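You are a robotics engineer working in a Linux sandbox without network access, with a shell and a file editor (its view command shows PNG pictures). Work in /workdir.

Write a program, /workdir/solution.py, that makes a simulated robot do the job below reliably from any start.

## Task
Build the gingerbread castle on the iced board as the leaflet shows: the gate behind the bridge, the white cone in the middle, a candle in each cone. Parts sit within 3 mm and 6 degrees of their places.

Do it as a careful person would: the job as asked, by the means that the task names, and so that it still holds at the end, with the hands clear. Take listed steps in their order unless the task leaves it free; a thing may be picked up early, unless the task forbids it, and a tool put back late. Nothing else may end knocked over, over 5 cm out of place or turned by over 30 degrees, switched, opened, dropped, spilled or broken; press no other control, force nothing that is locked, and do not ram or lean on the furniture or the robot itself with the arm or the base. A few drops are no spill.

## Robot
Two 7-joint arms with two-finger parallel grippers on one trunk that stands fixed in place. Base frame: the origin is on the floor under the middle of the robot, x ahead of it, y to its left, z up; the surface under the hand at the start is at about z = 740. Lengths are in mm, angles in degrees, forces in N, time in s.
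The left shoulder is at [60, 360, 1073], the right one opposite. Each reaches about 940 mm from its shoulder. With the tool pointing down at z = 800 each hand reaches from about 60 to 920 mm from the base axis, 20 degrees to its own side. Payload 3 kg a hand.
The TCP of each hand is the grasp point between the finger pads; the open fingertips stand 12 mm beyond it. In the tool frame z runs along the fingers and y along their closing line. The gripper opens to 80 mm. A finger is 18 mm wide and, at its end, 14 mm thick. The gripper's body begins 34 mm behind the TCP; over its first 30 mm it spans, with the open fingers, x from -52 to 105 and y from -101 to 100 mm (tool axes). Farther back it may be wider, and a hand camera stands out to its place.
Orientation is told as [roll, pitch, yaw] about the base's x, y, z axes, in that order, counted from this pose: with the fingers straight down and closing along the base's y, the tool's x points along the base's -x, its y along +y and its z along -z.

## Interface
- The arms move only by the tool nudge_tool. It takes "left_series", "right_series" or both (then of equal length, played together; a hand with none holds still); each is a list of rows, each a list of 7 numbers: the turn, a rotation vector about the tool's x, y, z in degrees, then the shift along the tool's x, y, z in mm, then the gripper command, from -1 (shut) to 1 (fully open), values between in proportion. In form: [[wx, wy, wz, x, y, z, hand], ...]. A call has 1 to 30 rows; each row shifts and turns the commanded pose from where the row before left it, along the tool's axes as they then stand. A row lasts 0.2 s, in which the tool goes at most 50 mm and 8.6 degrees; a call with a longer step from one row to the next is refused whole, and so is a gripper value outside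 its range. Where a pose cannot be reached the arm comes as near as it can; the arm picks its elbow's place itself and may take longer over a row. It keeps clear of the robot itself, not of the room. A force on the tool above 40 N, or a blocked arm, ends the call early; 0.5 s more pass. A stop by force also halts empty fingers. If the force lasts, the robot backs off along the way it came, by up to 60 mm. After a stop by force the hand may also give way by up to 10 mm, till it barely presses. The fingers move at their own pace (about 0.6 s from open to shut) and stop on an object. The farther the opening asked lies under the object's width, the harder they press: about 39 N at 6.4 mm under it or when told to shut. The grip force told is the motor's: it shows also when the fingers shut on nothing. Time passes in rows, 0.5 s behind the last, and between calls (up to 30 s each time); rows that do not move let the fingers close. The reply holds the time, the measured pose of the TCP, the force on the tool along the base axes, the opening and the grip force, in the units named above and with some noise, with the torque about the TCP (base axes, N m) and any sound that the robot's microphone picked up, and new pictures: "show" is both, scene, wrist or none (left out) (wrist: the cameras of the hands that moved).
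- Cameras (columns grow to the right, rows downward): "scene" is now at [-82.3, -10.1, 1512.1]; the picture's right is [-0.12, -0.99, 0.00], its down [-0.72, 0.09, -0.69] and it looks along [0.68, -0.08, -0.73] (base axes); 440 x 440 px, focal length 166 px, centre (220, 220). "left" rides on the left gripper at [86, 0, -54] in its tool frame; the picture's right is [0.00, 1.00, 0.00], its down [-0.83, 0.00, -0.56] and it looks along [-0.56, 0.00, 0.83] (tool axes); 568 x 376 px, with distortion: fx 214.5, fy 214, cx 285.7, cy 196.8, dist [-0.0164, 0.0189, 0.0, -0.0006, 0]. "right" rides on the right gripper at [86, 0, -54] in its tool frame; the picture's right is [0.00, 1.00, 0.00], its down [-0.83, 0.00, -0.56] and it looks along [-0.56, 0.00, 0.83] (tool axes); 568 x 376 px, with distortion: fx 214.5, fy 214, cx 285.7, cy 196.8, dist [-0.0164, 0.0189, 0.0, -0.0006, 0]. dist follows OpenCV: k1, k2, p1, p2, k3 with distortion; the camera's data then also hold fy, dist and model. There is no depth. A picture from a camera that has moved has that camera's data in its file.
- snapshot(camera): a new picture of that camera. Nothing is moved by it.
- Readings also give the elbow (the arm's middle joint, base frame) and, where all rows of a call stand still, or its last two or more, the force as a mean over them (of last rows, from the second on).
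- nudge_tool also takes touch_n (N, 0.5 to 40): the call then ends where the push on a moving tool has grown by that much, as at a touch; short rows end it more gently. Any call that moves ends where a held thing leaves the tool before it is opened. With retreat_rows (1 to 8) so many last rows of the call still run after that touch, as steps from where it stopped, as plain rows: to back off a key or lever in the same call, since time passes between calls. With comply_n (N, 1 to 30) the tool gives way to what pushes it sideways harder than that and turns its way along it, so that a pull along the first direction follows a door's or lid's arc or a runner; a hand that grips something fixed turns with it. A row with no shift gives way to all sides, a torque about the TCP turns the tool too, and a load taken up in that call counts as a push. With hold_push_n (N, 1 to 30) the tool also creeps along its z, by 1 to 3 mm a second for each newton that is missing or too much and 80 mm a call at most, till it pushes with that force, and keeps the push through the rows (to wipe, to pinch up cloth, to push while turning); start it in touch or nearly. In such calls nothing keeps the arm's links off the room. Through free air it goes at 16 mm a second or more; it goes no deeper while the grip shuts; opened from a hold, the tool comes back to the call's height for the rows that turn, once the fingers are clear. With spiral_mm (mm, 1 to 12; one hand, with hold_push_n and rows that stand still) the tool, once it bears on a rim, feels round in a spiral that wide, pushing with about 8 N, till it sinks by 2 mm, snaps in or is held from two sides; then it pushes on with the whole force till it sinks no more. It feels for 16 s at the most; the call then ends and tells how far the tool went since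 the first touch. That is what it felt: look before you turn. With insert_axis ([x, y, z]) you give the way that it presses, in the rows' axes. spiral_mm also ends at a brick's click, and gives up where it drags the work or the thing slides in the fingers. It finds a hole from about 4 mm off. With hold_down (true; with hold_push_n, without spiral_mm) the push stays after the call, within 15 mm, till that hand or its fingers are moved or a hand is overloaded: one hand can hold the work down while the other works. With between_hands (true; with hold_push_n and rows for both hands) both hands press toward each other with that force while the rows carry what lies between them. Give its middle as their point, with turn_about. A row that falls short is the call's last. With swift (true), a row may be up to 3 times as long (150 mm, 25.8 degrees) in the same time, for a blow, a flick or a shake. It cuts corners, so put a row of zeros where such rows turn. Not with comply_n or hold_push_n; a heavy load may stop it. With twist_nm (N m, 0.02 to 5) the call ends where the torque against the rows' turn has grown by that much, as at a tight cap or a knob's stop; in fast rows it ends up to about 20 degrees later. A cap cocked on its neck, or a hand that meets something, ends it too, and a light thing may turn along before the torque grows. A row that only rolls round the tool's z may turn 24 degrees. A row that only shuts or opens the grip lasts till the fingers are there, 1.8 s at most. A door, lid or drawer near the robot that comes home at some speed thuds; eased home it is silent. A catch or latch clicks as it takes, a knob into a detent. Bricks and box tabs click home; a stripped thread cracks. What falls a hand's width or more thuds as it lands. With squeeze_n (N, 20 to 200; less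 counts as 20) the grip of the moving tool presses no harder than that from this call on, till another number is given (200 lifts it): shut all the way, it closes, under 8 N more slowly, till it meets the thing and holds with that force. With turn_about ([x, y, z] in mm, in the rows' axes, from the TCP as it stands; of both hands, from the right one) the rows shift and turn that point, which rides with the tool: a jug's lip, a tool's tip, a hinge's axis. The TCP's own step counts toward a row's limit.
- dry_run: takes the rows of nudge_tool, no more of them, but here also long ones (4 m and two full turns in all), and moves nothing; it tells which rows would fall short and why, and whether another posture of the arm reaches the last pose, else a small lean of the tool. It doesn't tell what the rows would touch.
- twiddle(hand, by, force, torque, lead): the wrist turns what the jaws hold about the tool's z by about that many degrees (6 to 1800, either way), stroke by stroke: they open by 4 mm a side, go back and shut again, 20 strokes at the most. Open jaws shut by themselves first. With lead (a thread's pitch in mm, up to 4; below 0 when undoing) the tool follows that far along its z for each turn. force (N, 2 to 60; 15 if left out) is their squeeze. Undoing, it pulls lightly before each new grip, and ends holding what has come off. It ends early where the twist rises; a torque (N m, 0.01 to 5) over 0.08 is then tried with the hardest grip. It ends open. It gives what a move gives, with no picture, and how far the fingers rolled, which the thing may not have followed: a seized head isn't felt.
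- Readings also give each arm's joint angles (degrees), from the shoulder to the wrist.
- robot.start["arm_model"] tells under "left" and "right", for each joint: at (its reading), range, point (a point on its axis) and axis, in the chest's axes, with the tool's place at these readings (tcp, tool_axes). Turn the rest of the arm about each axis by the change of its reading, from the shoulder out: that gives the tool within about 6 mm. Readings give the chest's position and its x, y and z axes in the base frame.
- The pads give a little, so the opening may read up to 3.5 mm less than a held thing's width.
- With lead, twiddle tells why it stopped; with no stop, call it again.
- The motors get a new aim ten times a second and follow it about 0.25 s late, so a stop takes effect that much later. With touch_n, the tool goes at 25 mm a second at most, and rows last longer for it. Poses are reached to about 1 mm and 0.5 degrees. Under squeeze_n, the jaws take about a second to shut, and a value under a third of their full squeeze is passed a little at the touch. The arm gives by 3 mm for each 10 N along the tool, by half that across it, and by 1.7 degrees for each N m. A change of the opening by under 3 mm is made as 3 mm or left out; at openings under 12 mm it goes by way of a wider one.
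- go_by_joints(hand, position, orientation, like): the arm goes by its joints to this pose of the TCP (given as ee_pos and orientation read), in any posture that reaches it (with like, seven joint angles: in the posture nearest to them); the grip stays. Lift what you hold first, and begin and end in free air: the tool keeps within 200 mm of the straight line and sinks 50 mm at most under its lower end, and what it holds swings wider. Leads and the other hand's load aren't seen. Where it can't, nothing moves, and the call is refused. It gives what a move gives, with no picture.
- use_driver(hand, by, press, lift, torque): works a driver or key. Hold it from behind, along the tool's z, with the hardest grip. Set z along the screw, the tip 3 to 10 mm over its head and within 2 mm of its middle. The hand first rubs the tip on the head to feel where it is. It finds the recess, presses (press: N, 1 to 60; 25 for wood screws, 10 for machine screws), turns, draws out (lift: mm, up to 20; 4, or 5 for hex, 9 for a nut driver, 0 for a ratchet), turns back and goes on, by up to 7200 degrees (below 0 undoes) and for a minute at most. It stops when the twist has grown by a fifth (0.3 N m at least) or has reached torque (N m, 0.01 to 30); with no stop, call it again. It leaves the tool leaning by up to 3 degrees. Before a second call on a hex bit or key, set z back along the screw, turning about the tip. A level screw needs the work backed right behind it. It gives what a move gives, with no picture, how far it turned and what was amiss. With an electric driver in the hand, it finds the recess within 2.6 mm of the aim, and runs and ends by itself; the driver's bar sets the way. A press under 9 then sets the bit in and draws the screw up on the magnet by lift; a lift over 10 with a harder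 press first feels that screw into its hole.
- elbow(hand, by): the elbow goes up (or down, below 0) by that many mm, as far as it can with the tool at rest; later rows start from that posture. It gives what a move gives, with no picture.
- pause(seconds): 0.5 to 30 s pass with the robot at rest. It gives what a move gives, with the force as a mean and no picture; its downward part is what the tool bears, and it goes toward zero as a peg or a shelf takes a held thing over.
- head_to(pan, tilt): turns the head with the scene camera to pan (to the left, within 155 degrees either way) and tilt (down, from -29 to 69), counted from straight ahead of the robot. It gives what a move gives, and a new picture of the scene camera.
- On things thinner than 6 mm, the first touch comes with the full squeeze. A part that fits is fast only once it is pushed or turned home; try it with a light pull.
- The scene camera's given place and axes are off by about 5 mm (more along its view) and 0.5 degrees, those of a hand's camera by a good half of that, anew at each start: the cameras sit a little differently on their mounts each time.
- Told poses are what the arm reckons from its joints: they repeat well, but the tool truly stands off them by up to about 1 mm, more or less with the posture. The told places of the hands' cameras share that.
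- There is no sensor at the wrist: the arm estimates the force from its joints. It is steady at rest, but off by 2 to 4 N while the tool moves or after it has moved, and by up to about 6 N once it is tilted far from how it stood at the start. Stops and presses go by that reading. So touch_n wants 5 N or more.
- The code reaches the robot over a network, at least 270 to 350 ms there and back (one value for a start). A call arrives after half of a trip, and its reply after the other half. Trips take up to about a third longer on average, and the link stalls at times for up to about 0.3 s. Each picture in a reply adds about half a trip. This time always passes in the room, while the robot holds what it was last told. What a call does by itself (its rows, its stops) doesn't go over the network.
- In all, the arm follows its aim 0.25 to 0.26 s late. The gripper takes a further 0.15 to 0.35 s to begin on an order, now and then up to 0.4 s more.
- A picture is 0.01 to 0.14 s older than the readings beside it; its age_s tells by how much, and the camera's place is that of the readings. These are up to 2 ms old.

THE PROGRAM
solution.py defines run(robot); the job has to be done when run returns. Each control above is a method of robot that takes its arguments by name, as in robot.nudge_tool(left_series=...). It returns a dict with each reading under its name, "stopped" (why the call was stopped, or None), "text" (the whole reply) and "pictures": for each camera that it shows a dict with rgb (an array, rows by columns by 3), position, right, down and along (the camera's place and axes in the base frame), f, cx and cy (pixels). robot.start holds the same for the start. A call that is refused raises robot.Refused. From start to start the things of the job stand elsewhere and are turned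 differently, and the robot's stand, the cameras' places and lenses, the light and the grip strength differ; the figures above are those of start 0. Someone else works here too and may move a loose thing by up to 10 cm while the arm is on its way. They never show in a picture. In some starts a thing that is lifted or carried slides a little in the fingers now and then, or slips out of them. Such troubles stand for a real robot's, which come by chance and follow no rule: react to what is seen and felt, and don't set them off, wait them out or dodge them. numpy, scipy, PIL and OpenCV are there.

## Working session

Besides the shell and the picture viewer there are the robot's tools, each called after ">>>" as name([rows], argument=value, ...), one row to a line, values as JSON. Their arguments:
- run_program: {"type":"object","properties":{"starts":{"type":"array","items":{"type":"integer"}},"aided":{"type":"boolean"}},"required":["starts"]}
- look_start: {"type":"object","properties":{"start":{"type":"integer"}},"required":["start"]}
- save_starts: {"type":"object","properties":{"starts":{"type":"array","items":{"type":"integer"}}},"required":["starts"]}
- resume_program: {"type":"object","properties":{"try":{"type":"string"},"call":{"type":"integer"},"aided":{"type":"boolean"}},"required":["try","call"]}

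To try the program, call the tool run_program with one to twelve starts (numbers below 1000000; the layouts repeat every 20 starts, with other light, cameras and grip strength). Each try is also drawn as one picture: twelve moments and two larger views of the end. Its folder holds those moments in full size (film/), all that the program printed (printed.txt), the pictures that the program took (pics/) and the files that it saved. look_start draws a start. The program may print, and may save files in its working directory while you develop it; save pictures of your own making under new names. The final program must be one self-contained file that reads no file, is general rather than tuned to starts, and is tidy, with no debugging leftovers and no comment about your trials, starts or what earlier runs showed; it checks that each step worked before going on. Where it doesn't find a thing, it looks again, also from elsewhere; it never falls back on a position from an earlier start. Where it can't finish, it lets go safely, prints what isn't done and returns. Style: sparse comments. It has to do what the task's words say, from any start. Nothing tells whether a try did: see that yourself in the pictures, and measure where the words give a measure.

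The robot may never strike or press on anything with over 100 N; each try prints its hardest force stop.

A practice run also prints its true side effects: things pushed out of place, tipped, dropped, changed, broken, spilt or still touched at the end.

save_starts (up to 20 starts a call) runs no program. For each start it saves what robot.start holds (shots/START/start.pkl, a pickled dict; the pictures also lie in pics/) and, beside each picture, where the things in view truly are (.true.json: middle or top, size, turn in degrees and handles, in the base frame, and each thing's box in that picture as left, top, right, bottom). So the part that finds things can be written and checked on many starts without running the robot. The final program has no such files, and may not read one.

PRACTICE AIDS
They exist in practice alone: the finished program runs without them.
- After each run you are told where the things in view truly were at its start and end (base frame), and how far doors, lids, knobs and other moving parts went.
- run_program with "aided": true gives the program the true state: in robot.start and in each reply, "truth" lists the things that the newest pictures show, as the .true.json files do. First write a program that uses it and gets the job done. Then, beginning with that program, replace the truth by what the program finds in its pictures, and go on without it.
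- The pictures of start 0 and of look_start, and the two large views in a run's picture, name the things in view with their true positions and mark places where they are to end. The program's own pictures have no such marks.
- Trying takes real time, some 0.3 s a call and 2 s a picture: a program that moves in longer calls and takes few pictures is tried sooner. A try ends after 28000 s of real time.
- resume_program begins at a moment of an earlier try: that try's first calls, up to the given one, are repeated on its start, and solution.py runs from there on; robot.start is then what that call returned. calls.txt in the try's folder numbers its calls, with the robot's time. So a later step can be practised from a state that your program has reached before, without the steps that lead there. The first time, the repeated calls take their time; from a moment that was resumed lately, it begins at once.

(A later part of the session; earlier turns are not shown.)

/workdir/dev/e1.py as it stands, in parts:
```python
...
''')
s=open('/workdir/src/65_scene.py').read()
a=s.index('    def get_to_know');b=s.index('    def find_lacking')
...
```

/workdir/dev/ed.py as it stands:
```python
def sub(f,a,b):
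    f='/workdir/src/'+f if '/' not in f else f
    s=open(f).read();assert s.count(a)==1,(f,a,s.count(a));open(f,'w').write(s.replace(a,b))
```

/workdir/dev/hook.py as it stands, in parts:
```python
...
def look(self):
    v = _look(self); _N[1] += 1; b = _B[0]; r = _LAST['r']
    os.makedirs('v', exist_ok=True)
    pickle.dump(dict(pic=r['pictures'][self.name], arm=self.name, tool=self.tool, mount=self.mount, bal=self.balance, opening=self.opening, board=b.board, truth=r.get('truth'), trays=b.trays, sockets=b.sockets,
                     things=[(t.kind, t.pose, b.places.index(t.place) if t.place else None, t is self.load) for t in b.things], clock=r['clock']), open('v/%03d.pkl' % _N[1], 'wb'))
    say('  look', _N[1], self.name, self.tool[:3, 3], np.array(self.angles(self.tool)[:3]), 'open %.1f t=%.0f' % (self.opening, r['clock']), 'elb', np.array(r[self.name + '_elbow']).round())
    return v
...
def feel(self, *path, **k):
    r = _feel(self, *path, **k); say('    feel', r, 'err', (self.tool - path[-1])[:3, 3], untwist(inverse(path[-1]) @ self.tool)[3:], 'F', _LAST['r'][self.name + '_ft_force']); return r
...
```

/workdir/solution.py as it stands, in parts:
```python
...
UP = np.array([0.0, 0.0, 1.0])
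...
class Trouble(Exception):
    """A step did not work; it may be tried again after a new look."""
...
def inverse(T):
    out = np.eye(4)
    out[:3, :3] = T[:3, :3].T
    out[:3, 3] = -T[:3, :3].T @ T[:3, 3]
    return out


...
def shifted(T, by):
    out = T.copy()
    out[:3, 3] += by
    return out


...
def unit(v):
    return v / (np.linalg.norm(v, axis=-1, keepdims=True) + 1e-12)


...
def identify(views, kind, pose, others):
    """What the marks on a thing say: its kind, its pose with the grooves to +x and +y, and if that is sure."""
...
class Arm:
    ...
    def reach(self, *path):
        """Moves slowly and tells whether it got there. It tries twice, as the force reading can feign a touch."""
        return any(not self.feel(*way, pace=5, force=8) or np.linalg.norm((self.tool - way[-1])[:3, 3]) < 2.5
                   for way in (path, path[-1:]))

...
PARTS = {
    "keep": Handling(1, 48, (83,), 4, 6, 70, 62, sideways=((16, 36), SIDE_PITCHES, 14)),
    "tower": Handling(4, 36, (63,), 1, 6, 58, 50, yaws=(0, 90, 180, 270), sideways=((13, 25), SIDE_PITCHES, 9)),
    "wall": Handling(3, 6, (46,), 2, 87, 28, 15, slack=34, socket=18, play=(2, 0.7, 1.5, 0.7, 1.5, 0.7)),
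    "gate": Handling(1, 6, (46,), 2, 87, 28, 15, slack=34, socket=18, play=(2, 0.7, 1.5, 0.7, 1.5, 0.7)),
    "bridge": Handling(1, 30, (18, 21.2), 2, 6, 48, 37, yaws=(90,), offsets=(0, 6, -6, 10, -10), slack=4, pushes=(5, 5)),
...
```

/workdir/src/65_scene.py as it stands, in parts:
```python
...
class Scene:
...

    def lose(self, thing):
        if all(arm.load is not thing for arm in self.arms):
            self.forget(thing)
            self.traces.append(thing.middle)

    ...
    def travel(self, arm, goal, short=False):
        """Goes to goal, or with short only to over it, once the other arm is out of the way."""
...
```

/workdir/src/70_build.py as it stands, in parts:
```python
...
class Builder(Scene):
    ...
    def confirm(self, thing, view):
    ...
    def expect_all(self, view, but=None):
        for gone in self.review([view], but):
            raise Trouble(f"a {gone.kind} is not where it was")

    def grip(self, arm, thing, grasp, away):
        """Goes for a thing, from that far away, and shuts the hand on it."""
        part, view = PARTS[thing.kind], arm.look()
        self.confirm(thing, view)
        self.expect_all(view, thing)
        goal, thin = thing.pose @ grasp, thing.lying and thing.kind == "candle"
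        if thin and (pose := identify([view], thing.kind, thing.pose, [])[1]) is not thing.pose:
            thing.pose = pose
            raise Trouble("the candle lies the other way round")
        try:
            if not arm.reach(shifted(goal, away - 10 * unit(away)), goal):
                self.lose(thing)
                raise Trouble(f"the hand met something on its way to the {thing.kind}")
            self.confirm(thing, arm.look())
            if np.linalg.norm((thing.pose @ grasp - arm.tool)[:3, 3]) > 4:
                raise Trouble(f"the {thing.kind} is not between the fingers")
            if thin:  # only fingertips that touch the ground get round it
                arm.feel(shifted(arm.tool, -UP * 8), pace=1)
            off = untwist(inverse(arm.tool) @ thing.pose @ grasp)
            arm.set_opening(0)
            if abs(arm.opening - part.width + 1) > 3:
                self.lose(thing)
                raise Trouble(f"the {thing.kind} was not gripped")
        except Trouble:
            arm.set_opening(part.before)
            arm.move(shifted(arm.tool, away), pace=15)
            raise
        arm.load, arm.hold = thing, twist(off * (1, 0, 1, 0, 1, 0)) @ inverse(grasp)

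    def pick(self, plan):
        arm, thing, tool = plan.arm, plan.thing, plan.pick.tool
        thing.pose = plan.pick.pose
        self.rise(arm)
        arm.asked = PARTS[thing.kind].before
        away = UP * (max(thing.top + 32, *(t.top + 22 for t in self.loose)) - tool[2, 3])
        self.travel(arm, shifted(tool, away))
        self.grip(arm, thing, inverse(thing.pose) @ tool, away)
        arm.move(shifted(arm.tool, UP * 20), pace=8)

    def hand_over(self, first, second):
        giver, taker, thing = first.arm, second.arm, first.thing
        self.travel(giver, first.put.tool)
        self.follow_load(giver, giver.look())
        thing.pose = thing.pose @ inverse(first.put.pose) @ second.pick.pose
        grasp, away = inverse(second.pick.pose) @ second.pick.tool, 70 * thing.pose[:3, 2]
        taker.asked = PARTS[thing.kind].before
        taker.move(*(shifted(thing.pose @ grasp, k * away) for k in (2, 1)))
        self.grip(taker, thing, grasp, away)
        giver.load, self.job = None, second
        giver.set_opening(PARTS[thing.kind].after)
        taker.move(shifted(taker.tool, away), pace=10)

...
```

```bash
cd /workdir && cat src/10_base.py src/50_arm.py src/45_find.py
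```

```text
"""Builds the gingerbread castle, guided by the hand cameras. Lengths in mm, angles in degrees."""
import collections
import contextlib
import dataclasses
import functools
import itertools

import cv2
import numpy as np
from scipy import ndimage
from scipy.spatial.transform import Rotation

TABLE = 740.0
TRAY = TABLE + 4
ICING = TABLE + 18
CRUISE = TABLE + 250
LYING = 60.0
UP = np.array([0.0, 0.0, 1.0])
TOOL_DOWN = np.diag([-1.0, 1.0, -1.0, 1.0])
LENS = np.array([86.0, 0.0, -54.0])
LENS_AXIS = np.array([-0.56, 0.0, 0.83])
SIDE = {"left": 1, "right": -1}


class Trouble(Exception):
    """A step did not work; it may be tried again after a new look."""


# ---------------------------------------------------------------- frames

def frame(at=(0, 0, 0), yaw=0.0, pitch=0.0, roll=0.0):
    T = np.eye(4)
    T[:3, :3] = Rotation.from_euler("xyz", [roll, pitch, yaw], degrees=True).as_matrix()
    T[:3, 3] = at
    return T


def twist(v):
    """The frame of a shift v[:3] and a rotation vector v[3:]."""
    T = np.eye(4)
    T[:3, :3] = cv2.Rodrigues(np.radians(np.asarray(v[3:], float)))[0]
    T[:3, 3] = v[:3]
    return T


def untwist(T):
    return np.r_[T[:3, 3], Rotation.from_matrix(T[:3, :3]).as_rotvec(degrees=True)]


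def inverse(T):
    out = np.eye(4)
    out[:3, :3] = T[:3, :3].T
    out[:3, 3] = -T[:3, :3].T @ T[:3, 3]
    return out


def apply(T, points):
    return np.asarray(points, float) @ T[:3, :3].T + T[:3, 3]


def shifted(T, by):
    out = T.copy()
    out[:3, 3] += by
    return out


def at_height(T, z):
    return shifted(T, UP * (z - T[2, 3]))


def unit(v):
    return v / (np.linalg.norm(v, axis=-1, keepdims=True) + 1e-12)


def wrap(angle):
    return (angle + 180) % 360 - 180


def heading(v):
    return np.degrees(np.arctan2(v[1], v[0]))


def angle_between(a, b):
    return np.degrees(np.arccos(np.clip(np.dot(unit(a), unit(b)), -1, 1)))


def tilt(T):
    return angle_between(T[:3, 2], UP)


def upright(T, z):
    return frame((*T[:2, 3], z), heading(T[:3, 0]))


def tool_pose(at, yaw=0.0, pitch=0.0):
    return frame(at, yaw, pitch) @ TOOL_DOWN


def camera_pose(target, distance, yaw, pitch):
    """The tool pose from which the hand camera looks at target."""
    T = tool_pose(target, yaw, pitch)
    return shifted(T, -T[:3, :3] @ (LENS + LENS_AXIS * distance))



# ---------------------------------------------------------------- arms

class Arm:
    SQUEEZE = 20

    def __init__(self, robot, name):
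        self.robot, self.name, self.side = robot, name, SIDE[name]
        self.shoulder = np.array([60.0, 360.0 * self.side, 1073.0])
        self.room = self.load = self.hold = None
        self.note(robot.start)
        self.asked = self.opening
        self.mount = inverse(self.tool) @ told_pose(robot.start["pictures"][name])
        self.balance = NEUTRAL

    def note(self, reply):
        roll, pitch, yaw = reply[self.name + "_orientation"]
        self.tool = frame(reply[self.name + "_ee_pos"], yaw, pitch, roll) @ TOOL_DOWN
        self.opening = reply[self.name + "_opening"]
        self.joints = np.array(reply[self.name + "_joint angles"])
        if self.load:
            self.load.pose = self.tool @ self.hold

    @property
    def home(self):
        return tool_pose((335, min(370 * self.side, self.room.edge - 150), 1050))

    @property
    def parked(self):
        return np.linalg.norm((self.tool - self.home)[:3, 3]) < 10

    def bearing(self, point):
        return heading(point - self.shoulder)

    def angles(self, pose):
        """Roll, pitch and yaw of a tool pose, and the yaw's offset from the middle of the wrist's range."""
        roll, pitch, yaw = Rotation.from_matrix((pose @ TOOL_DOWN)[:3, :3]).as_euler("xyz", degrees=True)
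        middle = self.bearing(pose[:3, 3]) - 45 * self.side
        return roll, pitch, middle + wrap(yaw - middle), wrap(yaw - middle)

    def stretch(self, pose):
        axis = pose[:3, 2]
        flange = pose[:3, 3] - 207 * axis - self.shoulder
        return np.linalg.norm(flange - 88 * unit(flange - axis * (flange @ axis)))

    def effort(self, pose):
        """How awkward a tool pose is, also when raised; infinite if out of reach or too near the room."""
        stretch = max(self.stretch(pose), self.stretch(at_height(pose, CRUISE)))
        lean = 180 - tilt(pose)
        if stretch > 703 or self.stretch(pose) < 240 or lean > 58:
            return np.inf
        turn, gap = abs(self.angles(pose)[3]), self.room.gap(pose)
        if turn > 152 or gap < 8:
            return np.inf
        return 1.5 * (lean / 10) ** 2 + max(0, stretch - 680) / 5 + (turn / 100) ** 4 + max(0, 30 - gap) / 8

    def between(self, start, goal, pace, turn=8.0):
        """Poses on the way from start to goal; at a brisk pace they ease in and out."""
        a, b = (np.r_[p[:3, 3], self.angles(p)[:3]] for p in (start, goal))
        n = int(np.ceil(max(np.linalg.norm((b - a)[:3]) / pace, np.abs(b - a)[3:].sum() / turn, 1e-3)))
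        steps = np.r_[0.4, np.ones(n), 0.4] if 10 < pace < 100 else np.ones(n)
        return [frame(x[:3], x[5], x[4], x[3]) @ TOOL_DOWN for x in a + np.outer(np.cumsum(steps) / steps.sum(), b - a)]

    def rows(self, path, *paces):
        poses = [self.tool]
        for goal in path:
            poses += self.between(poses[-1], goal, *paces)
        steps = [untwist(inverse(a) @ b).tolist() for a, b in zip(poses, poses[1:])]
        return [[*step[3:], *step[:3], self.grip] for step in steps]

    @property
    def grip(self):
        return float(np.clip(self.asked / 40 - 1, -1, 1))

    def send(self, rows, **options):
        try:
            reply = self.robot.nudge_tool(**{self.name + "_series": rows}, squeeze_n=self.SQUEEZE, **options)
        except self.robot.Refused as refusal:
            raise Trouble(f"a move was refused: {refusal}")
        self.note(reply)
        if self.load and self.opening < 2.5:
            raise Trouble(f"the {self.load.kind} has slipped out of the hand")
        return reply

    def straighten(self):
        """Takes back the sideways swing that the elbow gathers as the hand turns; the hand stays."""
        swing = self.joints[2] + 6 * self.side
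        if abs(swing) > 12:
            roll, pitch, yaw, _ = self.angles(self.tool)
            like = self.joints + swing * np.array([1.0, 0, -1.1, 0, 0, 0, 0])
            with contextlib.suppress(self.robot.Refused):
                self.note(self.robot.go_by_joints(hand=self.name, position=self.tool[:3, 3].tolist(),
                                                  orientation=[roll, pitch, wrap(yaw)], like=like.tolist()))

    def can_follow(self, path):
        rows = self.rows(path, 400, 100)
        try:
            return "every row is in reach" in self.robot.dry_run(**{self.name + "_series": rows})["text"]
        except self.robot.Refused:
            return False

    def move(self, *path, pace=45):
        rows = self.rows(path, pace)
        for i in range(0, len(rows), 30):
            stopped = self.send(rows[i:i + 30])["stopped"]
            if stopped:
                raise Trouble(f"the {self.name} arm was stopped: {stopped}")
        miss = untwist(inverse(self.tool) @ path[-1])
        if np.linalg.norm(miss[:3]) > 8 or np.linalg.norm(miss[3:]) > 3:
            raise Trouble(f"the {self.name} arm fell short")

    def feel(self, *path, pace=2, force=6):
        """Moves slowly and tells whether a touch ended the move."""
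        rows = self.rows(path, pace, 2)
        return any(self.send(rows[i:i + 30], touch_n=force)["stopped"] for i in range(0, len(rows), 30))

    def reach(self, *path):
        """Moves slowly and tells whether it got there. It tries twice, as the force reading can feign a touch."""
        return any(not self.feel(*way, pace=5, force=8) or np.linalg.norm((self.tool - way[-1])[:3, 3]) < 2.5
                   for way in (path, path[-1:]))

    def set_opening(self, opening):
        self.asked = opening
        self.send([[0, 0, 0, 0, 0, 0, self.grip]])

    def look(self):
        picture = self.send([[0, 0, 0, 0, 0, 0, self.grip]], show="wrist")["pictures"][self.name]
        return View(picture, self.tool @ self.mount, self.balance, self.tool, self.opening)


# ---------------------------------------------------------------- finding things

class Thing:
    def __init__(self, kind, pose):
        self.kind, self.pose, self.place = kind, pose, None

    @property
    def shape(self):
        return SHAPES[self.kind]

    @property
    def body(self):
        return self.shape, self.pose

    @property
    def middle(self):
        return apply(self.pose, self.shape.middle)

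    @property
    def top(self):
        return apply(self.pose, self.shape.corners)[:, 2].max()

    @property
    def foot(self):
        return apply(self.pose, self.shape.corners)[:, 2].min()

    @property
    def lying(self):
        return tilt(self.pose) > LYING

    @property
    def level(self):
        """An upright frame on the thing; if it lies, in its middle and with x along it."""
        return frame(self.middle, heading(self.pose[:3, 2])) if self.lying else self.pose


def end_for_end(kind, pose):
    return pose @ frame(UP * SHAPES[kind].solids[0].corners[:, 2].max(), roll=180)


def grid(centre, half, step):
    ticks = np.arange(-half, half + 1e-6, step)
    return np.stack([*np.meshgrid(centre[0] + ticks, centre[1] + ticks, indexing="ij"), np.zeros((len(ticks),) * 2)], -1)


def correlate(image, kernel):
    return cv2.filter2D(np.float32(image), -1, np.float32(kernel), borderType=cv2.BORDER_CONSTANT)


def spot_board(view, centre, half, others=()):
    """The board's rough pose and how well (up to 1) the icing's colours agree with it."""
    points, step = grid(centre, half, 4) + UP * ICING, 4
    pixels = view.project(points)
    seen = view.inside(pixels) * (1 - lookup(np.float32(view.blind(others)), pixels))
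    green, blue = (seen * (2 * lookup(view.maps[c], pixels) - 1) for c in ("green", "blue"))
    best = (None, -1)
    for yaw in range(0, 360, 4):
        local = apply(frame(BOARD_MIDDLE, -yaw), grid((0, 0), 168, step))

        def within(patches, more=0):
            return np.any([(abs(local - at)[..., :2] < (w / 2 + more, d / 2 + more)).all(-1) for w, d, at in patches], 0)
        moat, plate = within(MOATS), [(200, 236, BOARD_MIDDLE)]
        icing = within(plate) & ~within(POCKETS) & ~moat
        bare = within(plate, 12) & ~icing
        score = 0.4 * correlate(green, icing / icing.sum() - bare / bare.sum()) + 0.2 * correlate(blue, moat / moat.sum())
        at = np.unravel_index(score.argmax(), score.shape)
        if score[at] > best[1]:
            best = frame(points[at], yaw) @ frame(-BOARD_MIDDLE), score[at]
    return best


def spot_tray(views, centre, others):
    """The pose of the grey tray nearest to centre, and how well (up to 1) it stands out from the warm table."""
    points = grid(centre, 270, 3) + UP * (TABLE + 7)
    warmth, seen = np.sum([lookup(v.warmth(others), v.project(points)) for v in views], 0).transpose(2, 0, 1)
    warmth = (2 * warmth - seen) / (seen + 0.1)
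    best = (None, -1)
    for yaw in np.arange(-90, 90, 1.5):
        out = (abs(apply(frame(yaw=-yaw), grid((0, 0), 228, 3))[..., :2]) - TRAY_SIZE / 2).max(-1)
        band = np.sign(out) * (abs(out) < 12)
        score = correlate(warmth, band / abs(band).sum())
        at = np.unravel_index(score.argmax(), score.shape)
        if score[at] > best[1]:
            best = frame((*points[at][:2], TABLE), yaw), score[at]
    return best


def find_border(views, origin, yaws, ahead, across):
    """The frame on the middle of a straight stretch, 420 long, where the table's warm colour ends.

    It is sought ahead of origin in the directions yaws; where none shows, it is taken to be as near as can be.
    """
    mesh = np.stack(np.broadcast_arrays(np.arange(*ahead, 3.0)[:, None], np.arange(*across, 10.0), 0), -1)
    maps = [v.warmth([]) for v in views]
    best = frame((*origin[:2], TABLE), np.mean(yaws)) @ frame(mesh[0].mean(0)), 0.12
    for yaw in yaws:
        axes = frame((*origin[:2], TABLE), yaw)
        warmth, seen = np.moveaxis([lookup(m, v.project(apply(axes, mesh))) for m, v in zip(maps, views)], -1, 0)
        seen = (seen[:, :-4] > 0.9) & (seen[:, 4:] > 0.9)
        drop, count = (ndimage.uniform_filter1d(1.0 * a.sum(0), 42, mode="constant")
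                       for a in ((warmth[:, :-4] - warmth[:, 4:]) * seen, seen))
        clear = drop / (count + 0.7)
        i, j = np.unravel_index(clear.argmax(), clear.shape)
        if clear[i, j] > best[1]:
            best = axes @ frame(mesh[i + 2, j]), clear[i, j]
    return best[0]


class Room:
    """What the hands keep off: the door along the table's left edge, its handle, and the leaflet."""
    OUTLINE = np.vstack([hand_shape(80).edges[::4, 0], hand_shape(80).corners, np.c_[circle(70, 12), np.full(12, -200)]])

    def __init__(self, views, centre):
        self.edge = find_border(views, centre, [90], (460, 800), (-420, 0))[1, 3]
        self.handle = centre[0] - 60
        self.leaflet = inverse(find_border(views, centre, range(-16, 17, 2), (140, 420), (-330, 330)))

    def gap(self, tool):
        points = apply(tool, self.OUTLINE)
        door = self.edge + np.where(points[:, 0] < self.handle, -18, 30) - points[:, 1]
        x, y, z = apply(self.leaflet, points).T
        return min(door.min(), np.maximum(0.58 * z - x, abs(y) - 235).min())


def shading(views, pose, normal, spots, beside, others):
    """How much brighter a face is at spots than beside them, and the weight of that evidence."""
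    total = weight = 0.0
    spots, beside = apply(pose, spots), apply(pose, beside)
    for view in views:
        ray = view.eye - spots.mean(0)
        size = ray @ pose[:3, :3] @ normal * view.focal[0] / (ray @ ray)
        seen = view.sees(spots, [*view.hand, *others]) & view.sees(beside, [*view.hand, *others])
        if size > 0.1 and seen.any():
            a, b = (lookup(view.rgb, view.project(p[seen])).mean() + 5 for p in (spots, beside))
            weight += size * seen.mean()
            total += size * seen.mean() * (a - b) / (a + b)
    return total, weight


def presence(views, shape, pose, others):
    """The share of a shape's area in the views that has its colour, and that area in pixels."""
    solid, total, area = shape.solids[0], 0.0, 0.0
    points = apply(pose, solid.inner)
    for view in views:
        seen = view.sees(points, others, 8)
        for hand, tool in view.hand:
            seen[seen] = ~hand.hides(tool, view.eye, points[seen], 3.0)
        size = solid.radius * solid.girth * (view.focal[0] / np.linalg.norm(points.mean(0) - view.eye)) ** 2 / len(points)
        total += size * lookup(view.filled(solid.colour), view.project(points[seen])).sum()
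        area += size * seen.sum()
    return total / (area + 1e-6), area


def face_points(xs, y, zs):
    return np.array([(x, y, z) for x in xs for z in zs], float)


def identify(views, kind, pose, others):
    """What the marks on a thing say: its kind, its pose with the grooves to +x and +y, and if that is sure."""
    if kind == "tower":
        spots, beside = face_points((-2, 2), 18, range(44, 59, 2)), face_points((-12, 12), 18, range(44, 59, 2))
        bright = np.array([shading(views, pose @ frame(yaw=90 * k), (0, 1, 0), spots, beside, others)[0] for k in range(4)])
        bright = bright[2:] - bright[:2]
        if bright[0] < 0:
            pose = pose @ frame(yaw=180)
        if bright[0] * bright[1] > 0:
            pose = pose @ frame(yaw=90)
        return kind, pose, abs(bright).min() > 0.03
    if kind in ("wall", "gate"):
        spots, beside = face_points((-4, 4), 3, range(20, 37, 2)), face_points((-21, 21), 3, range(24, 41, 2))
        faces = [shading(views, pose @ frame(yaw=yaw), (0, 1, 0), beside, beside * (1.65, 1, 1), others) for yaw in (0, 180)]
        arch = [shading(views, pose @ frame(yaw=yaw), (0, 1, 0), spots, beside * (1.65, 1, 1), others) for yaw in (0, 180)]
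        (windows, weight), (arch, _) = np.sum(faces, 0), np.sum(arch, 0)
        return "wall" if windows + arch > 0 else "gate", pose, abs(windows + arch) > 0.03
    if "cone" in kind:
        band, pink = apply(pose, np.c_[circle(16.2), np.full(28, 6)]), []
        for view in views:
            seen = view.sees(band, [*view.hand, *others])
            seen &= ((view.eye - band) * unit(band - band.mean(0))).sum(1) > 0.3 * np.linalg.norm(view.eye - band[0])
            pink += list(lookup(view.maps["pink"], view.project(band[seen])))
        return "pink cone" if np.sum(pink) > 0.2 * len(pink) else "white cone", pose, len(pink) > 4
    if kind == "candle" and tilt(pose) > LYING:
        def wick(end):
            spots, up = face_points((0,), 0, (58, 59, 60, 61)), end[2, :3]
            sides = [shading(views, end, up, spots, spots + s * np.cross(up, UP), others)[0] for s in (3, -3)]
            return max(min(sides), -max(sides))
        return kind, max((pose, end_for_end(kind, pose)), key=wick), True
    return kind, pose, True


class Search:
    """Looks for shapes in the space that all views show in the shape's colour, over the board and beside it."""
    STEP = 2.0

    def __init__(self, views, centre, board):
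        self.views, self.ground = views, grid(centre, 220, self.STEP)
        x, y, _ = abs(apply(inverse(board), self.ground) - BOARD_MIDDLE).transpose(2, 0, 1)
        self.ground[..., 2] = np.where((x < 100) & (y < 118), ICING, TRAY)
        self.pixels = {}

    def evidence(self, colour, others):
        maps = []
        for view in self.views:
            own = cv2.erode(cv2.dilate(view.filled(colour), np.ones((7, 7), np.uint8)), np.ones((5, 5), np.uint8))
            if colour == "crust":
                trim = np.max([view.maps[c] for c in ("white", "dark", "wafer")], 0)
                trim *= cv2.morphologyEx(own, cv2.MORPH_CLOSE, np.ones((29, 29), np.uint8))
                own = np.maximum(own, cv2.dilate(trim, np.ones((3, 3), np.uint8)))
            open_ = 1 - np.float32(view.blind(others))
            maps.append(np.dstack([(1 - own) * open_, open_]))

        @functools.lru_cache(None)
        def level(z):
            if z not in self.pixels:
                self.pixels[z] = [np.float32(view.project(self.ground + UP * z)) for view in self.views]
            values = np.array([lookup(m, p) for m, p in zip(maps, self.pixels[z])])
            against, count = values[..., 0], values[..., 1].sum(0)
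            return (1 - against.max(0) - against.sum(0) / (count + 1e-3)) * np.minimum(count, 2) / 2
        return level

    def candidates(self, solid, rests, others):
        """Poses of a solid, best first; rests are its possible poses over the origin."""
        level = self.evidence(solid.colour, others)
        around = grid((0, 0), 2 * np.ceil(solid.radius / 2) + 8, self.STEP)
        scores = []
        for rest in rests:
            heights = apply(rest, solid.corners)[:, 2]
            middle, score, count = apply(rest, solid.middle) * (1, 1, 0), 0, 0
            for z in np.unique(np.round(np.linspace(heights.min(), heights.max(), 9)[1::2] / 2) * 2):
                distance = solid.distance(apply(inverse(rest), around + middle + UP * z))
                core, halo = distance < -0.5, (distance > 2.5) & (distance < 7)
                if core.any():
                    score, count = score + correlate(level(z), core / core.sum() - 0.5 * halo / halo.sum()), count + 1
            scores.append(score / count)
        best, which = np.max(scores, 0), np.argmax(scores, 0)
        peaks = np.argwhere((best == ndimage.maximum_filter(best, 9)) & (best > 0.3))
        for at in sorted(map(tuple, peaks), key=lambda at: -best[at])[:12]:
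            rest = rests[which[at]]
            yield shifted(rest, self.ground[at] - apply(rest, solid.middle) * (1, 1, 0))
```

```bash
cd /workdir && cat dev/hook.py dev/resume.py dev/r1.py mk.sh; ls runs | tail -20
```

```text
# ================================================================ development logging
import resource, pickle, time, os, traceback
np.set_printoptions(precision=1, suppress=True, linewidth=200)
_LOG = open('log.txt', 'w'); _N = [0, 0]; _B = []; _LAST = {}
def say(*a): print(*a, file=_LOG, flush=True)
def _truth(kind, at):
    names = {'keep': 'big ginger', 'tower': 'grooved', 'panel': 'panel', 'bridge': 'bridge', 'pink cone': 'pink', 'white cone': 'white', 'candle': 'candle', 'board': 'board'}
    ts = [t for t in _LAST.get('truth') or [] if names[kind] in t['name']]
    if not ts: return ''
    t = min(ts, key=lambda t: np.linalg.norm(np.array(t['centre']) - at))
    return 'T(d%s yaw%g tilt%g)' % (np.array(t['centre']) - at, t['yaw'], t['tilt'])
_send = Arm.send
class _Spy:
    def __init__(s, r): s._r = r; s.n = 0
    def __getattr__(s, k):
        f = getattr(s._r, k)
        if k in ('start', 'Refused'): return f
        def g(**a):
            s.n += 1; r = f(**a); _LAST['raw'] = r; return r
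        return g
def send(self, rows, **o):
    try: r = _send(self, rows, **o); _N[0] += 1
    except Trouble:
        r = _LAST['raw']; say('    SLIP call', self.robot.n, self.tool[:3, 3], np.array(self.angles(self.tool)[:3]), 't=%.0f' % r['clock'], r['stopped'], [l for l in r['text'].split('\n') if 'sound' in l.lower()]); raise
    if r.get('truth') and o.get('show'): _LAST['truth'] = r['truth']
    _LAST['r'] = r
    extra = [l for l in r['text'].split('\n') if any(w in l.lower() for w in ('sound', 'hear', 'short', 'reach', 'thud'))]
    if r['stopped'] or extra: say('    stop', self.name, str(r['stopped']).split('; the commanded')[0].replace('the force on the tool changed by as much as was asked','touch'), extra, r[self.name + '_ft_force'], 't=%.0f' % r['clock'], self.tool[:3, 3], 'open', self.opening)
    return r
Arm.send = send
_look = Arm.look
def look(self):
    v = _look(self); _N[1] += 1; b = _B[0]; r = _LAST['r']
    os.makedirs('v', exist_ok=True)
    pickle.dump(dict(pic=r['pictures'][self.name], arm=self.name, tool=self.tool, mount=self.mount, bal=self.balance, opening=self.opening, board=b.board, truth=r.get('truth'), trays=b.trays, sockets=b.sockets,
                     things=[(t.kind, t.pose, b.places.index(t.place) if t.place else None, t is self.load) for t in b.things], clock=r['clock']), open('v/%03d.pkl' % _N[1], 'wb'))
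    say('  look', _N[1], self.name, self.tool[:3, 3], np.array(self.angles(self.tool)[:3]), 'open %.1f t=%.0f' % (self.opening, r['clock']), 'elb', np.array(r[self.name + '_elbow']).round())
    return v
Arm.look = look
_fit = Fit.__init__; _QUIET = [0]
def fit(self, views, bodies, *a, **k):
    _fit(self, views, bodies, *a, **k); shape = bodies[0][0]
    if not _QUIET[0]:
        kind = 'board' if shape is BOARD else [n for n, s in SHAPES.items() if s is shape][0].replace('wall', 'panel').replace('gate', 'panel')
        at = apply(self.pose, shape.middle + ((0, 0, -6) if kind == 'board' else 0))
        say('      fit', kind, self.shift, 'q%.2f n%d' % (self.share, self.extent), 'sd', self.doubt, _truth(kind, at), *(['lens', untwist(self.lens)] if k.get('lens_sigma') else []))
Fit.__init__ = fit
_search = Builder.search
def search(self, *a, **k):
    _QUIET[0] += 1; t = time.process_time()
    try: r = _search(self, *a, **k)
    finally: _QUIET[0] -= 1
    say('  search %.1fs' % (time.process_time() - t), [(t.kind, *map(int, t.pose[:3, 3]), int(heading(t.pose[:, 0])), int(tilt(t.pose))) for t in r[0]], 'unsure', [t.kind for t in r[1]])
    return r
Builder.search = search
_review = Builder.review
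def review(self, *a, **k):
    _QUIET[0] += 1
    try: r = _review(self, *a, **k)
    finally: _QUIET[0] -= 1
    if r: say('  GONE', [(t.kind, t.pose[:3, 3]) for t in r])
    return r
Builder.review = review
_plan = Builder.plan
def save(b):
    os.makedirs('s', exist_ok=True)
    pickle.dump(dict(board=b.board, room=vars(b.room), sites=b.sites, trays=b.trays, traces=b.traces, arms=[(a.mount, a.balance, a.asked) for a in b.arms],
        things=[(t.kind, t.pose, b.places.index(t.place) if t.place else None) for t in b.things], sockets=b.sockets), open('s/%07.1f.pkl' % _LAST['r']['clock'], 'wb'))
_move = Arm.move
def move(self, *path, **k):
    _move(self, *path, **k)
    if k.get('pace') == 5: say('    near err', (self.tool - path[-1])[:3, 3], untwist(inverse(path[-1]) @ self.tool)[3:])
Arm.move = move
def plan(self, place):
    t = time.process_time(); save(self); p = _plan(self, place); d = p.place
    say('PLAN', self.places.index(place), place.kind, p.arm.name, 'direct' if d else 'RAISE %s g%d %s' % (p.then.place is not None, p.then.grasp, np.array(p.then.arm.angles(p.then.pick.tool))) if p.then else 'RELAY', 'cost %.1f' % p.cost, 'grasp', p.grasp, np.array(p.arm.angles(p.pick.tool)[1:3]), np.array(p.arm.angles(p.put.tool)[1:3]), 'short %.1f' % p.put.short, '%.1fs' % (time.process_time() - t))
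    return p
Builder.plan = plan
_feel = Arm.feel
def feel(self, *path, **k):
    r = _feel(self, *path, **k); say('    feel', r, 'err', (self.tool - path[-1])[:3, 3], untwist(inverse(path[-1]) @ self.tool)[3:], 'F', _LAST['r'][self.name + '_ft_force']); return r
Arm.feel = feel
_fl = Builder.follow_load
def fl(self, arm, view):
    h = arm.hold; _QUIET[0] += 1
    try: _fl(self, arm, view)
    finally: _QUIET[0] -= 1
    if h is not arm.hold: say('    SLID', arm.load.kind, untwist(inverse(h) @ arm.hold))
    Fit([view], [arm.load.body], HELD, self.obstacles(arm.load), (3, 2))
Builder.follow_load = fl
_vf = Builder.verify
def vf(self, thing, views, marks):
    P, pl = thing.pose, thing.place; _QUIET[0] += 1
    try: r = _vf(self, thing, views, marks)
    finally: _QUIET[0] -= 1
    if not thing.place: say('  ASKEW', self.places.index(pl), thing.kind, untwist(inverse(P) @ thing.pose), _truth(thing.kind.replace('wall', 'panel').replace('gate', 'panel'), apply(P, thing.shape.middle)))
    return r
Builder.verify = vf
_sp = Builder.search_places
def sp(self, views):
    n = len(self.things); _QUIET[0] += 1
    try: _sp(self, views)
    finally: _QUIET[0] -= 1
    for t in self.things[n:]: say('  ADOPT', t.kind, t.pose[:3, 3], t.place is not None)
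Builder.search_places = sp
_tr = Trouble.__init__
def tr(self, *a): say('TROUBLE', *a, 'call', _B[0].robot.n); _tr(self, *a)
Trouble.__init__ = tr
_init = Builder.__init__
def init(self, robot): _init(self, _Spy(robot)); _B.append(self)
Builder.__init__ = init
_run = run
def run(robot):
    try: _run(robot)
    except Exception: say(traceback.format_exc()); print(traceback.format_exc()[-600:])
    print('calls', _N, 'clock', _LAST['r']['clock'], 'cpu %.0f' % time.process_time(), 'MB', resource.getrusage(resource.RUSAGE_SELF).ru_maxrss // 1024)


# ================================================================ resuming / drop experiments
import glob
def restored(robot, run_, clock):
    if 'left' not in (robot.start.get('pictures') or {}) or 'right' not in robot.start['pictures']:
        robot.start['pictures'] = pickle.load(open('/workdir/shots/0/start.pkl', 'rb'))['pictures']
    b = Builder(robot); _LAST['r'] = robot.start
    f = [f for f in sorted(glob.glob(f'/workdir/runs/{run_}/s/*.pkl')) if float(f.split('/')[-1][:-4]) <= clock + .1][-1]
    d = pickle.load(open(f, 'rb')); b.board, b.sites, b.trays, b.traces, b.sockets = d['board'], d['sites'], d['trays'], d['traces'], d['sockets']
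    b.room = Room.__new__(Room); vars(b.room).update(d['room'])
    for a, (m, bal, asked) in zip(b.arms, d['arms']): a.mount, a.balance, a.asked, a.room = m, bal, asked, b.room
    for k, P, pl in d['things']:
        t = Thing(k, P); b.things.append(t)
        if pl is not None: t.place = b.places[pl]; t.place.thing = t
    return b
DROPS = []
_pick = Builder.pick
def pick(self, plan):
    _pick(self, plan); arm = plan.arm
    if DROPS and DROPS[0][0] == plan.thing.kind and not plan.then:
        _, up, turn, side = DROPS.pop(0)
        T = shifted(arm.tool, UP * (up - 20)); arm.move(T, pace=20)
        T = shifted(T, side); T[:3, :3] = T[:3, :3] @ frame(pitch=turn)[:3, :3]; arm.move(T, pace=20)
        load, arm.load = arm.load, None; arm.set_opening(PARTS[load.kind].before); say('DROP', load.kind, arm.tool[:3, 3])
        arm.move(shifted(arm.tool, UP * 50)); arm.load = load; arm.set_opening(0)
Builder.pick = pick
class Enough(Exception): pass
def finishing(b, n):
    put = Builder.put
    def counted(self, *a):
        put(self, *a)
        if n and not DROPS and sum(p.thing is not None for p in b.places) >= n: raise Enough
    Builder.put = counted
    try: b.build(); b.finish()
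    except Enough: b.inspect(); print('enough')
    except Exception: say(traceback.format_exc()); print(traceback.format_exc()[-600:])
    print('calls', _N, 'clock', _LAST['r']['clock'])
def run(robot):
    b = restored(robot, '018_start142', 263)
    b.lose([t for t in b.loose if t.kind == 'tower'][0]); b.arms[1].asked = 0
    finishing(b, 5)
#!/bin/bash
# mk.sh [final]
cd /workdir; cat src/[0-9]*.py > solution.py
[ "$1" = final ] || cat dev/hook.py >> solution.py
python3 -m py_compile solution.py && wc -l solution.py; rm -rf __pycache__
017_start133
017_start134
017_start135
017_start136
017_start138
017_start139
018_start130
018_start140
018_start141
018_start142
018_start143
018_start144
018_start145
018_start146
018_start147
018_start148
018_start154
018_start157
019_start0
020_start142
```

```bash
cd /workdir && python3 - <<'EOF'
import sys; sys.path.insert(0,'dev')
from ed import sub
f='src/70_build.py'
sub(f,'''        part, view = PARTS[thing.kind], arm.look()
        self.confirm(thing, view)
        self.expect_all(view, thing)
        goal, thin = thing.pose @ grasp, thing.lying and thing.kind == "candle"
        if thin and (pose := identify([view], thing.kind, thing.pose, [])[1]) is not thing.pose:
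            thing.pose = pose
            raise Trouble("the candle lies the other way round")
        try:
            if not arm.reach(shifted(goal, away - 10 * unit(away)), goal):
                self.lose(thing)
                raise Trouble(f"the hand met something on its way to the {thing.kind}")
            self.confirm(thing, arm.look())
            if np.linalg.norm((thing.pose @ grasp - arm.tool)[:3, 3]) > 4:
                raise Trouble(f"the {thing.kind} is not between the fingers")
            if thin:  # only fingertips that touch the ground get round it
                arm.feel(shifted(arm.tool, -UP * 8), pace=1)
''','''        part, goal = PARTS[thing.kind], thing.pose @ grasp
        try:
            if not arm.reach(shifted(goal, away - 10 * unit(away)), goal):
                self.lose(thing)
                raise Trouble(f"the hand met something on its way to the {thing.kind}")
            if not self.held(thing):
                self.confirm(thing, arm.look())
            if np.linalg.norm((thing.pose @ grasp - arm.tool)[:3, 3]) > 4:
                raise Trouble(f"the {thing.kind} is not between the fingers")
            if thing.lying and thing.kind == "candle":  # only fingertips that touch the ground get round it
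                arm.feel(shifted(arm.tool, -UP * 8), pace=1)
''')
sub(f,'''        self.travel(arm, shifted(tool, away))
        self.grip(arm, thing, inverse(thing.pose) @ tool, away)
''','''        self.travel(arm, shifted(tool, away))
        grasp, view = inverse(thing.pose) @ tool, arm.look()
        self.confirm(thing, view)
        self.expect_all(view, thing)
        if thing.lying and thing.kind == "candle":
            guess, thing.pose = thing.pose, identify([view], thing.kind, thing.pose, [])[1]
            if thing.pose is not guess:
                raise Trouble("the candle lies the other way round")
        self.grip(arm, thing, grasp, away)
''')
sub(f,'''        self.grip(taker, thing, grasp, away)
''','''        self.confirm(thing, taker.look())
        self.grip(taker, thing, grasp, away)
''')
f='src/65_scene.py'
sub(f,'''    def lose(self, thing):
        if all(arm.load is not thing for arm in self.arms):
''','''    def held(self, thing):
        return any(arm.load is thing for arm in self.arms)

    def lose(self, thing):
        if not self.held(thing):
''')
EOF
cat src/[0-9]*.py dev/hook.py dev/resume.py dev/r1.py > solution.py; python3 -m py_compile solution.py; rm -rf __pycache__
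```

```text
(no output)
```

>>> resume_program(try="018_start142", call=113, aided=true)

```text
start 142: the program ran to its end; ended at 414 s after 68 calls; force stops 0; side effects: none; picture: runs/021_start142/film.png
truly, at the start (base frame, mm): iced cake board middle [648.0, -26.0, 749.0], turned -94.0 degrees; big gingerbread tower middle [725.0, 267.0, 800.0], turned -93.0 degrees; grooved gingerbread tower middle [729.0, 356.0, 790.0], turned -93.0 degrees; grooved gingerbread tower middle [720.0, 177.0, 790.0], turned -93.0 degrees; grooved gingerbread tower middle [649.0, 360.0, 790.0], turned -3.0 degrees; grooved gingerbread tower middle [641.0, 180.0, 790.0], turned 87.0 degrees; gingerbread gate panel middle [663.0, -311.0, 777.0], turned -90.0 degrees; gingerbread window panel middle [721.0, -310.0, 777.0], turned -90.0 degrees; gingerbread window panel middle [605.0, -311.0, 777.0], turned -90.0 degrees; gingerbread window panel middle [547.0, -312.0, 777.0], turned -90.0 degrees; pink wafer cone middle [572.0, 364.0, 769.0], turned -93.0 degrees; birthday candle middle [481.0, -232.0, 772.0], turned -90.0 degrees; pink wafer cone middle [564.0, 184.0, 769.0], turned -93.0 degrees; birthday candle middle [481.0, -272.0, 772.0], turned -90.0 degrees; pink wafer cone middle [499.0, 367.0, 769.0], turned -93.0 degrees; birthday candle middle [481.0, -312.0, 772.0], turned -90.0 degrees
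truly, at the end (base frame, mm): iced cake board middle [648.0, -26.0, 749.0], turned -94.0 degrees; big gingerbread tower middle [671.0, -28.0, 808.0], turned -94.0 degrees; grooved gingerbread tower middle [737.0, 29.0, 798.0], turned 176.0 degrees; grooved gingerbread tower middle [603.0, -86.0, 798.0], turned -5.0 degrees; grooved gingerbread tower middle [613.0, 39.0, 798.0], turned -94.0 degrees; grooved gingerbread tower middle [728.0, -94.0, 798.0], turned 86.0 degrees; gingerbread gate panel middle [663.0, -311.0, 777.0], turned -90.0 degrees; gingerbread window panel middle [721.0, -310.0, 777.0], turned -90.0 degrees; gingerbread window panel middle [605.0, -311.0, 777.0], turned -90.0 degrees; gingerbread window panel middle [547.0, -312.0, 777.0], turned -90.0 degrees; pink wafer cone middle [572.0, 364.0, 769.0], turned -93.0 degrees; birthday candle middle [481.0, -232.0, 772.0], turned -90.0 degrees; pink wafer cone middle [564.0, 184.0, 769.0], turned -93.0 degrees; birthday candle middle [481.0, -272.0, 772.0], turned -90.0 degrees; pink wafer cone middle [499.0, 367.0, 769.0], turned -93.0 degrees; birthday candle middle [481.0, -312.0, 772.0], turned -90.0 degrees
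enough
calls [60, 18] clock 413.3
```

View /workdir/runs/021_start142/film.png

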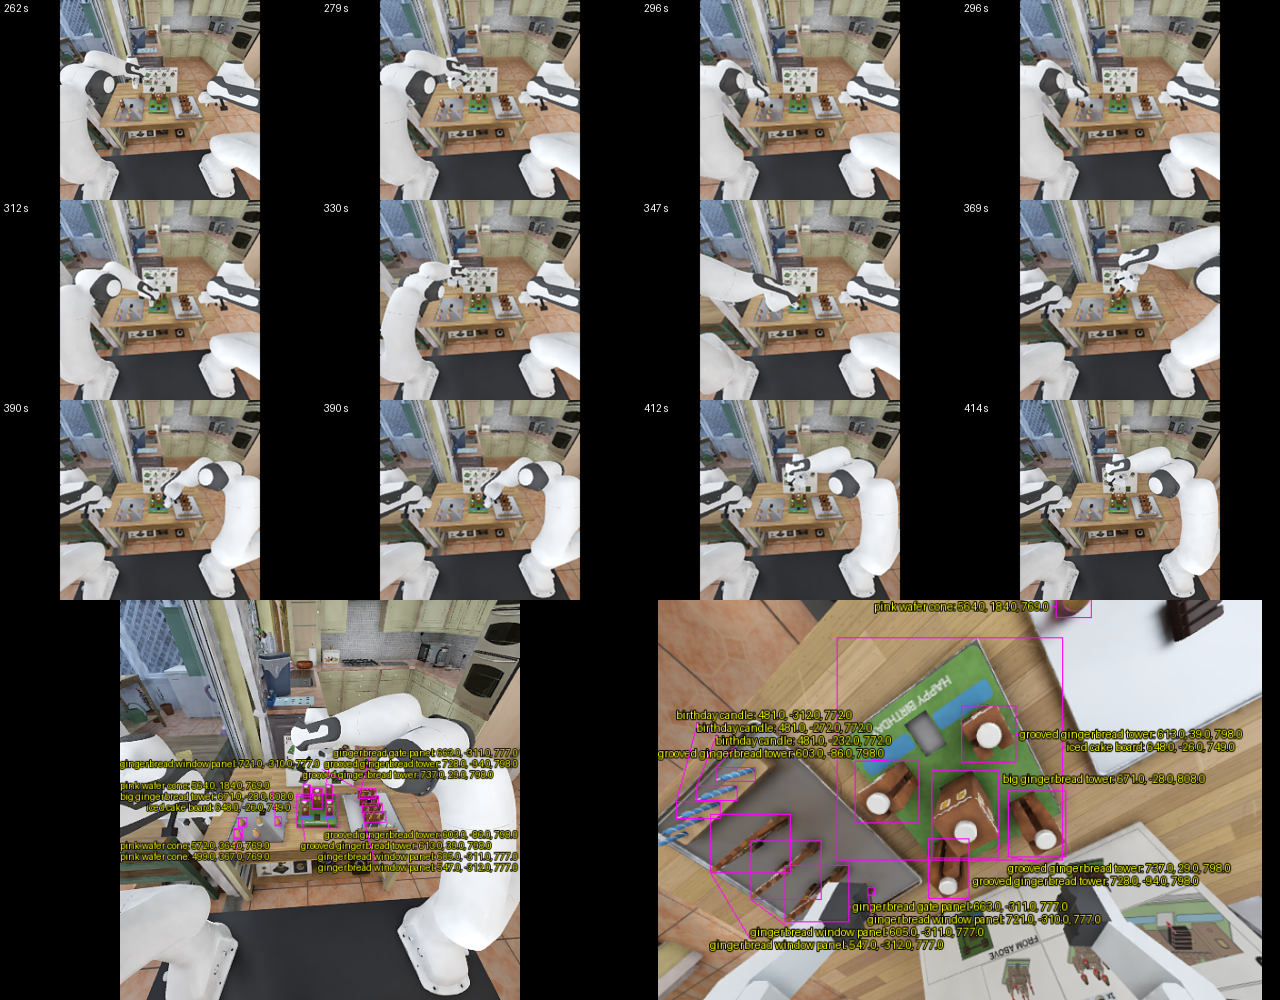

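```bash
cd /workdir && grep -v "^      fit" runs/021_start142/log.txt | cut -c1-200 | head -70
```

```text
  look 1 left [619.4 203.7 952.7] [  0.1  -5.  -15.5] open 80.2 t=270 elb [ 198.  312. 1365.]
  look 2 left [718.8 184.5 959.8] [  0.   20.  -75.3] open 80.2 t=274 elb [ 300.  273. 1277.]
  look 3 left [690.5 146.1 955.4] [ 0.  10.2 44.4] open 80.2 t=280 elb [ 273.  274. 1305.]
  search 2.0s [('tower', 750, 176, 772, -81, 98)] unsure []
PLAN 1 tower left direct cost 0.0 grasp 0 [ 0.  -2.7] [  0.  -94.5] short 0.0 0.1s
  look 4 left [648.4 360.3 869.8] [ 0.1 -0.2 -2.7] open 57.0 t=289 elb [ 260.  335. 1330.]
    feel False err [ 0.3  0.3 -0.1] [-0.1 -0.2  0. ] F [1.2, -1.2, 1.3]
  look 5 left [648.9 360.  807.3] [ 0.1 -0.2 -2.7] open 57.0 t=294 elb [ 293.  331. 1300.]
  look 6 left [614.6  38.3 965.7] [  0.2  -0.5 -94.1] open 36.1 t=304 elb [ 233.  271. 1335.]
    feel False err [-0.7 -0.6  0.2] [ 0.2  0.2 -0.3] F [0.0, -0.2, -2.0]
  look 7 left [612.5  37.8 834.1] [ -0.2   0.  -94.1] open 36.1 t=310 elb [ 280.  248. 1287.]
    feel False err [-0.6 -0.1 -0.3] [ 0.3  0.2 -0.1] F [-0.6, -0.7, -1.0]
    near err [0.7 0.  0.3] [-0.3 -0.3  0.4]
    feel False err [0.4 0.1 1.4] [ 0.2  0.2 -0.2] F [-1.0, -1.0, 2.5]
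  look 8 left [612.8  38.8 877.5] [ -0.2   0.  -94. ] open 50.2 t=320 elb [ 264.  258. 1307.]
PLAN 2 tower left RAISE True g25 [  -0.    25.   -55.  -139.9] cost 49.8 grasp 9 [8.6 9. ] [-35. -55.] short 0.0 0.6s
  look 9 left [763.8 178.5 831.8] [1.8 8.7 8.8] open 58.1 t=332 elb [ 351.  268. 1190.]
    feel False err [ 0.1  0.6 -0. ] [-0.1  0.1 -0. ] F [-0.8, 0.0, 0.9]
  look 10 left [764.1 179.4 778.8] [1.8 8.7 8.8] open 58.1 t=337 elb [ 361.  266. 1160.]
  look 11 left [449.9  28.2 998.7] [  0.2 -35.  -55.2] open 36.1 t=348 elb [  90.  326. 1396.]
  look 12 right [ 509.   -56.3 1060.7] [  0.2  24.8 -54.9] open 58.1 t=353 elb [ 143. -321. 1386.]
    feel False err [-0.9 -0.2 -0.5] [ 0.1 -0.1 -0. ] F [-0.8, 0.4, 2.2]
  look 13 right [603.2 -84.9 966.5] [ -0.1 -30.6  85.7] open 36.1 t=380 elb [ 206. -311. 1361.]
    feel False err [-0.6  0.3  0.7] [ 0.  -0.  -0.1] F [-2.1, -0.8, 1.1]
  look 14 right [604.2 -85.1 834. ] [  0.  -30.1  85.7] open 36.1 t=385 elb [ 278. -297. 1308.]
    feel False err [ 0.4  0.2 -0.4] [-0.1 -0.  -0.1] F [-1.3, 0.8, 0.8]
    near err [ 0.4 -0.9  0.9] [-0.1 -0.  -0.1]
    stop right stopped in row 6 (right hand): touch [] [-1.5, 0.5, 1.6] t=390 [604.  -85.1 815.6] open 36.1
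    feel True err [-0.2  0.5  2.4] [ 0.2 -0.   0.4] F [-1.5, 0.5, 1.6]
  look 15 right [603.4 -85.  877.3] [  0.  -30.1  85.2] open 50.2 t=395 elb [ 254. -302. 1329.]
  look 16 right [613.3 -59.6 979.2] [-0.1  0.1 28.8] open 80.2 t=403 elb [ 221. -275. 1344.]
  look 17 right [672.8 -62.8 986.9] [-0.2  9.9 93.4] open 80.2 t=407 elb [ 269. -264. 1305.]
  look 18 right [642.5  -8.1 987.4] [ -0.4  10.1 -36.3] open 80.2 t=413 elb [ 258. -241. 1304.]
```

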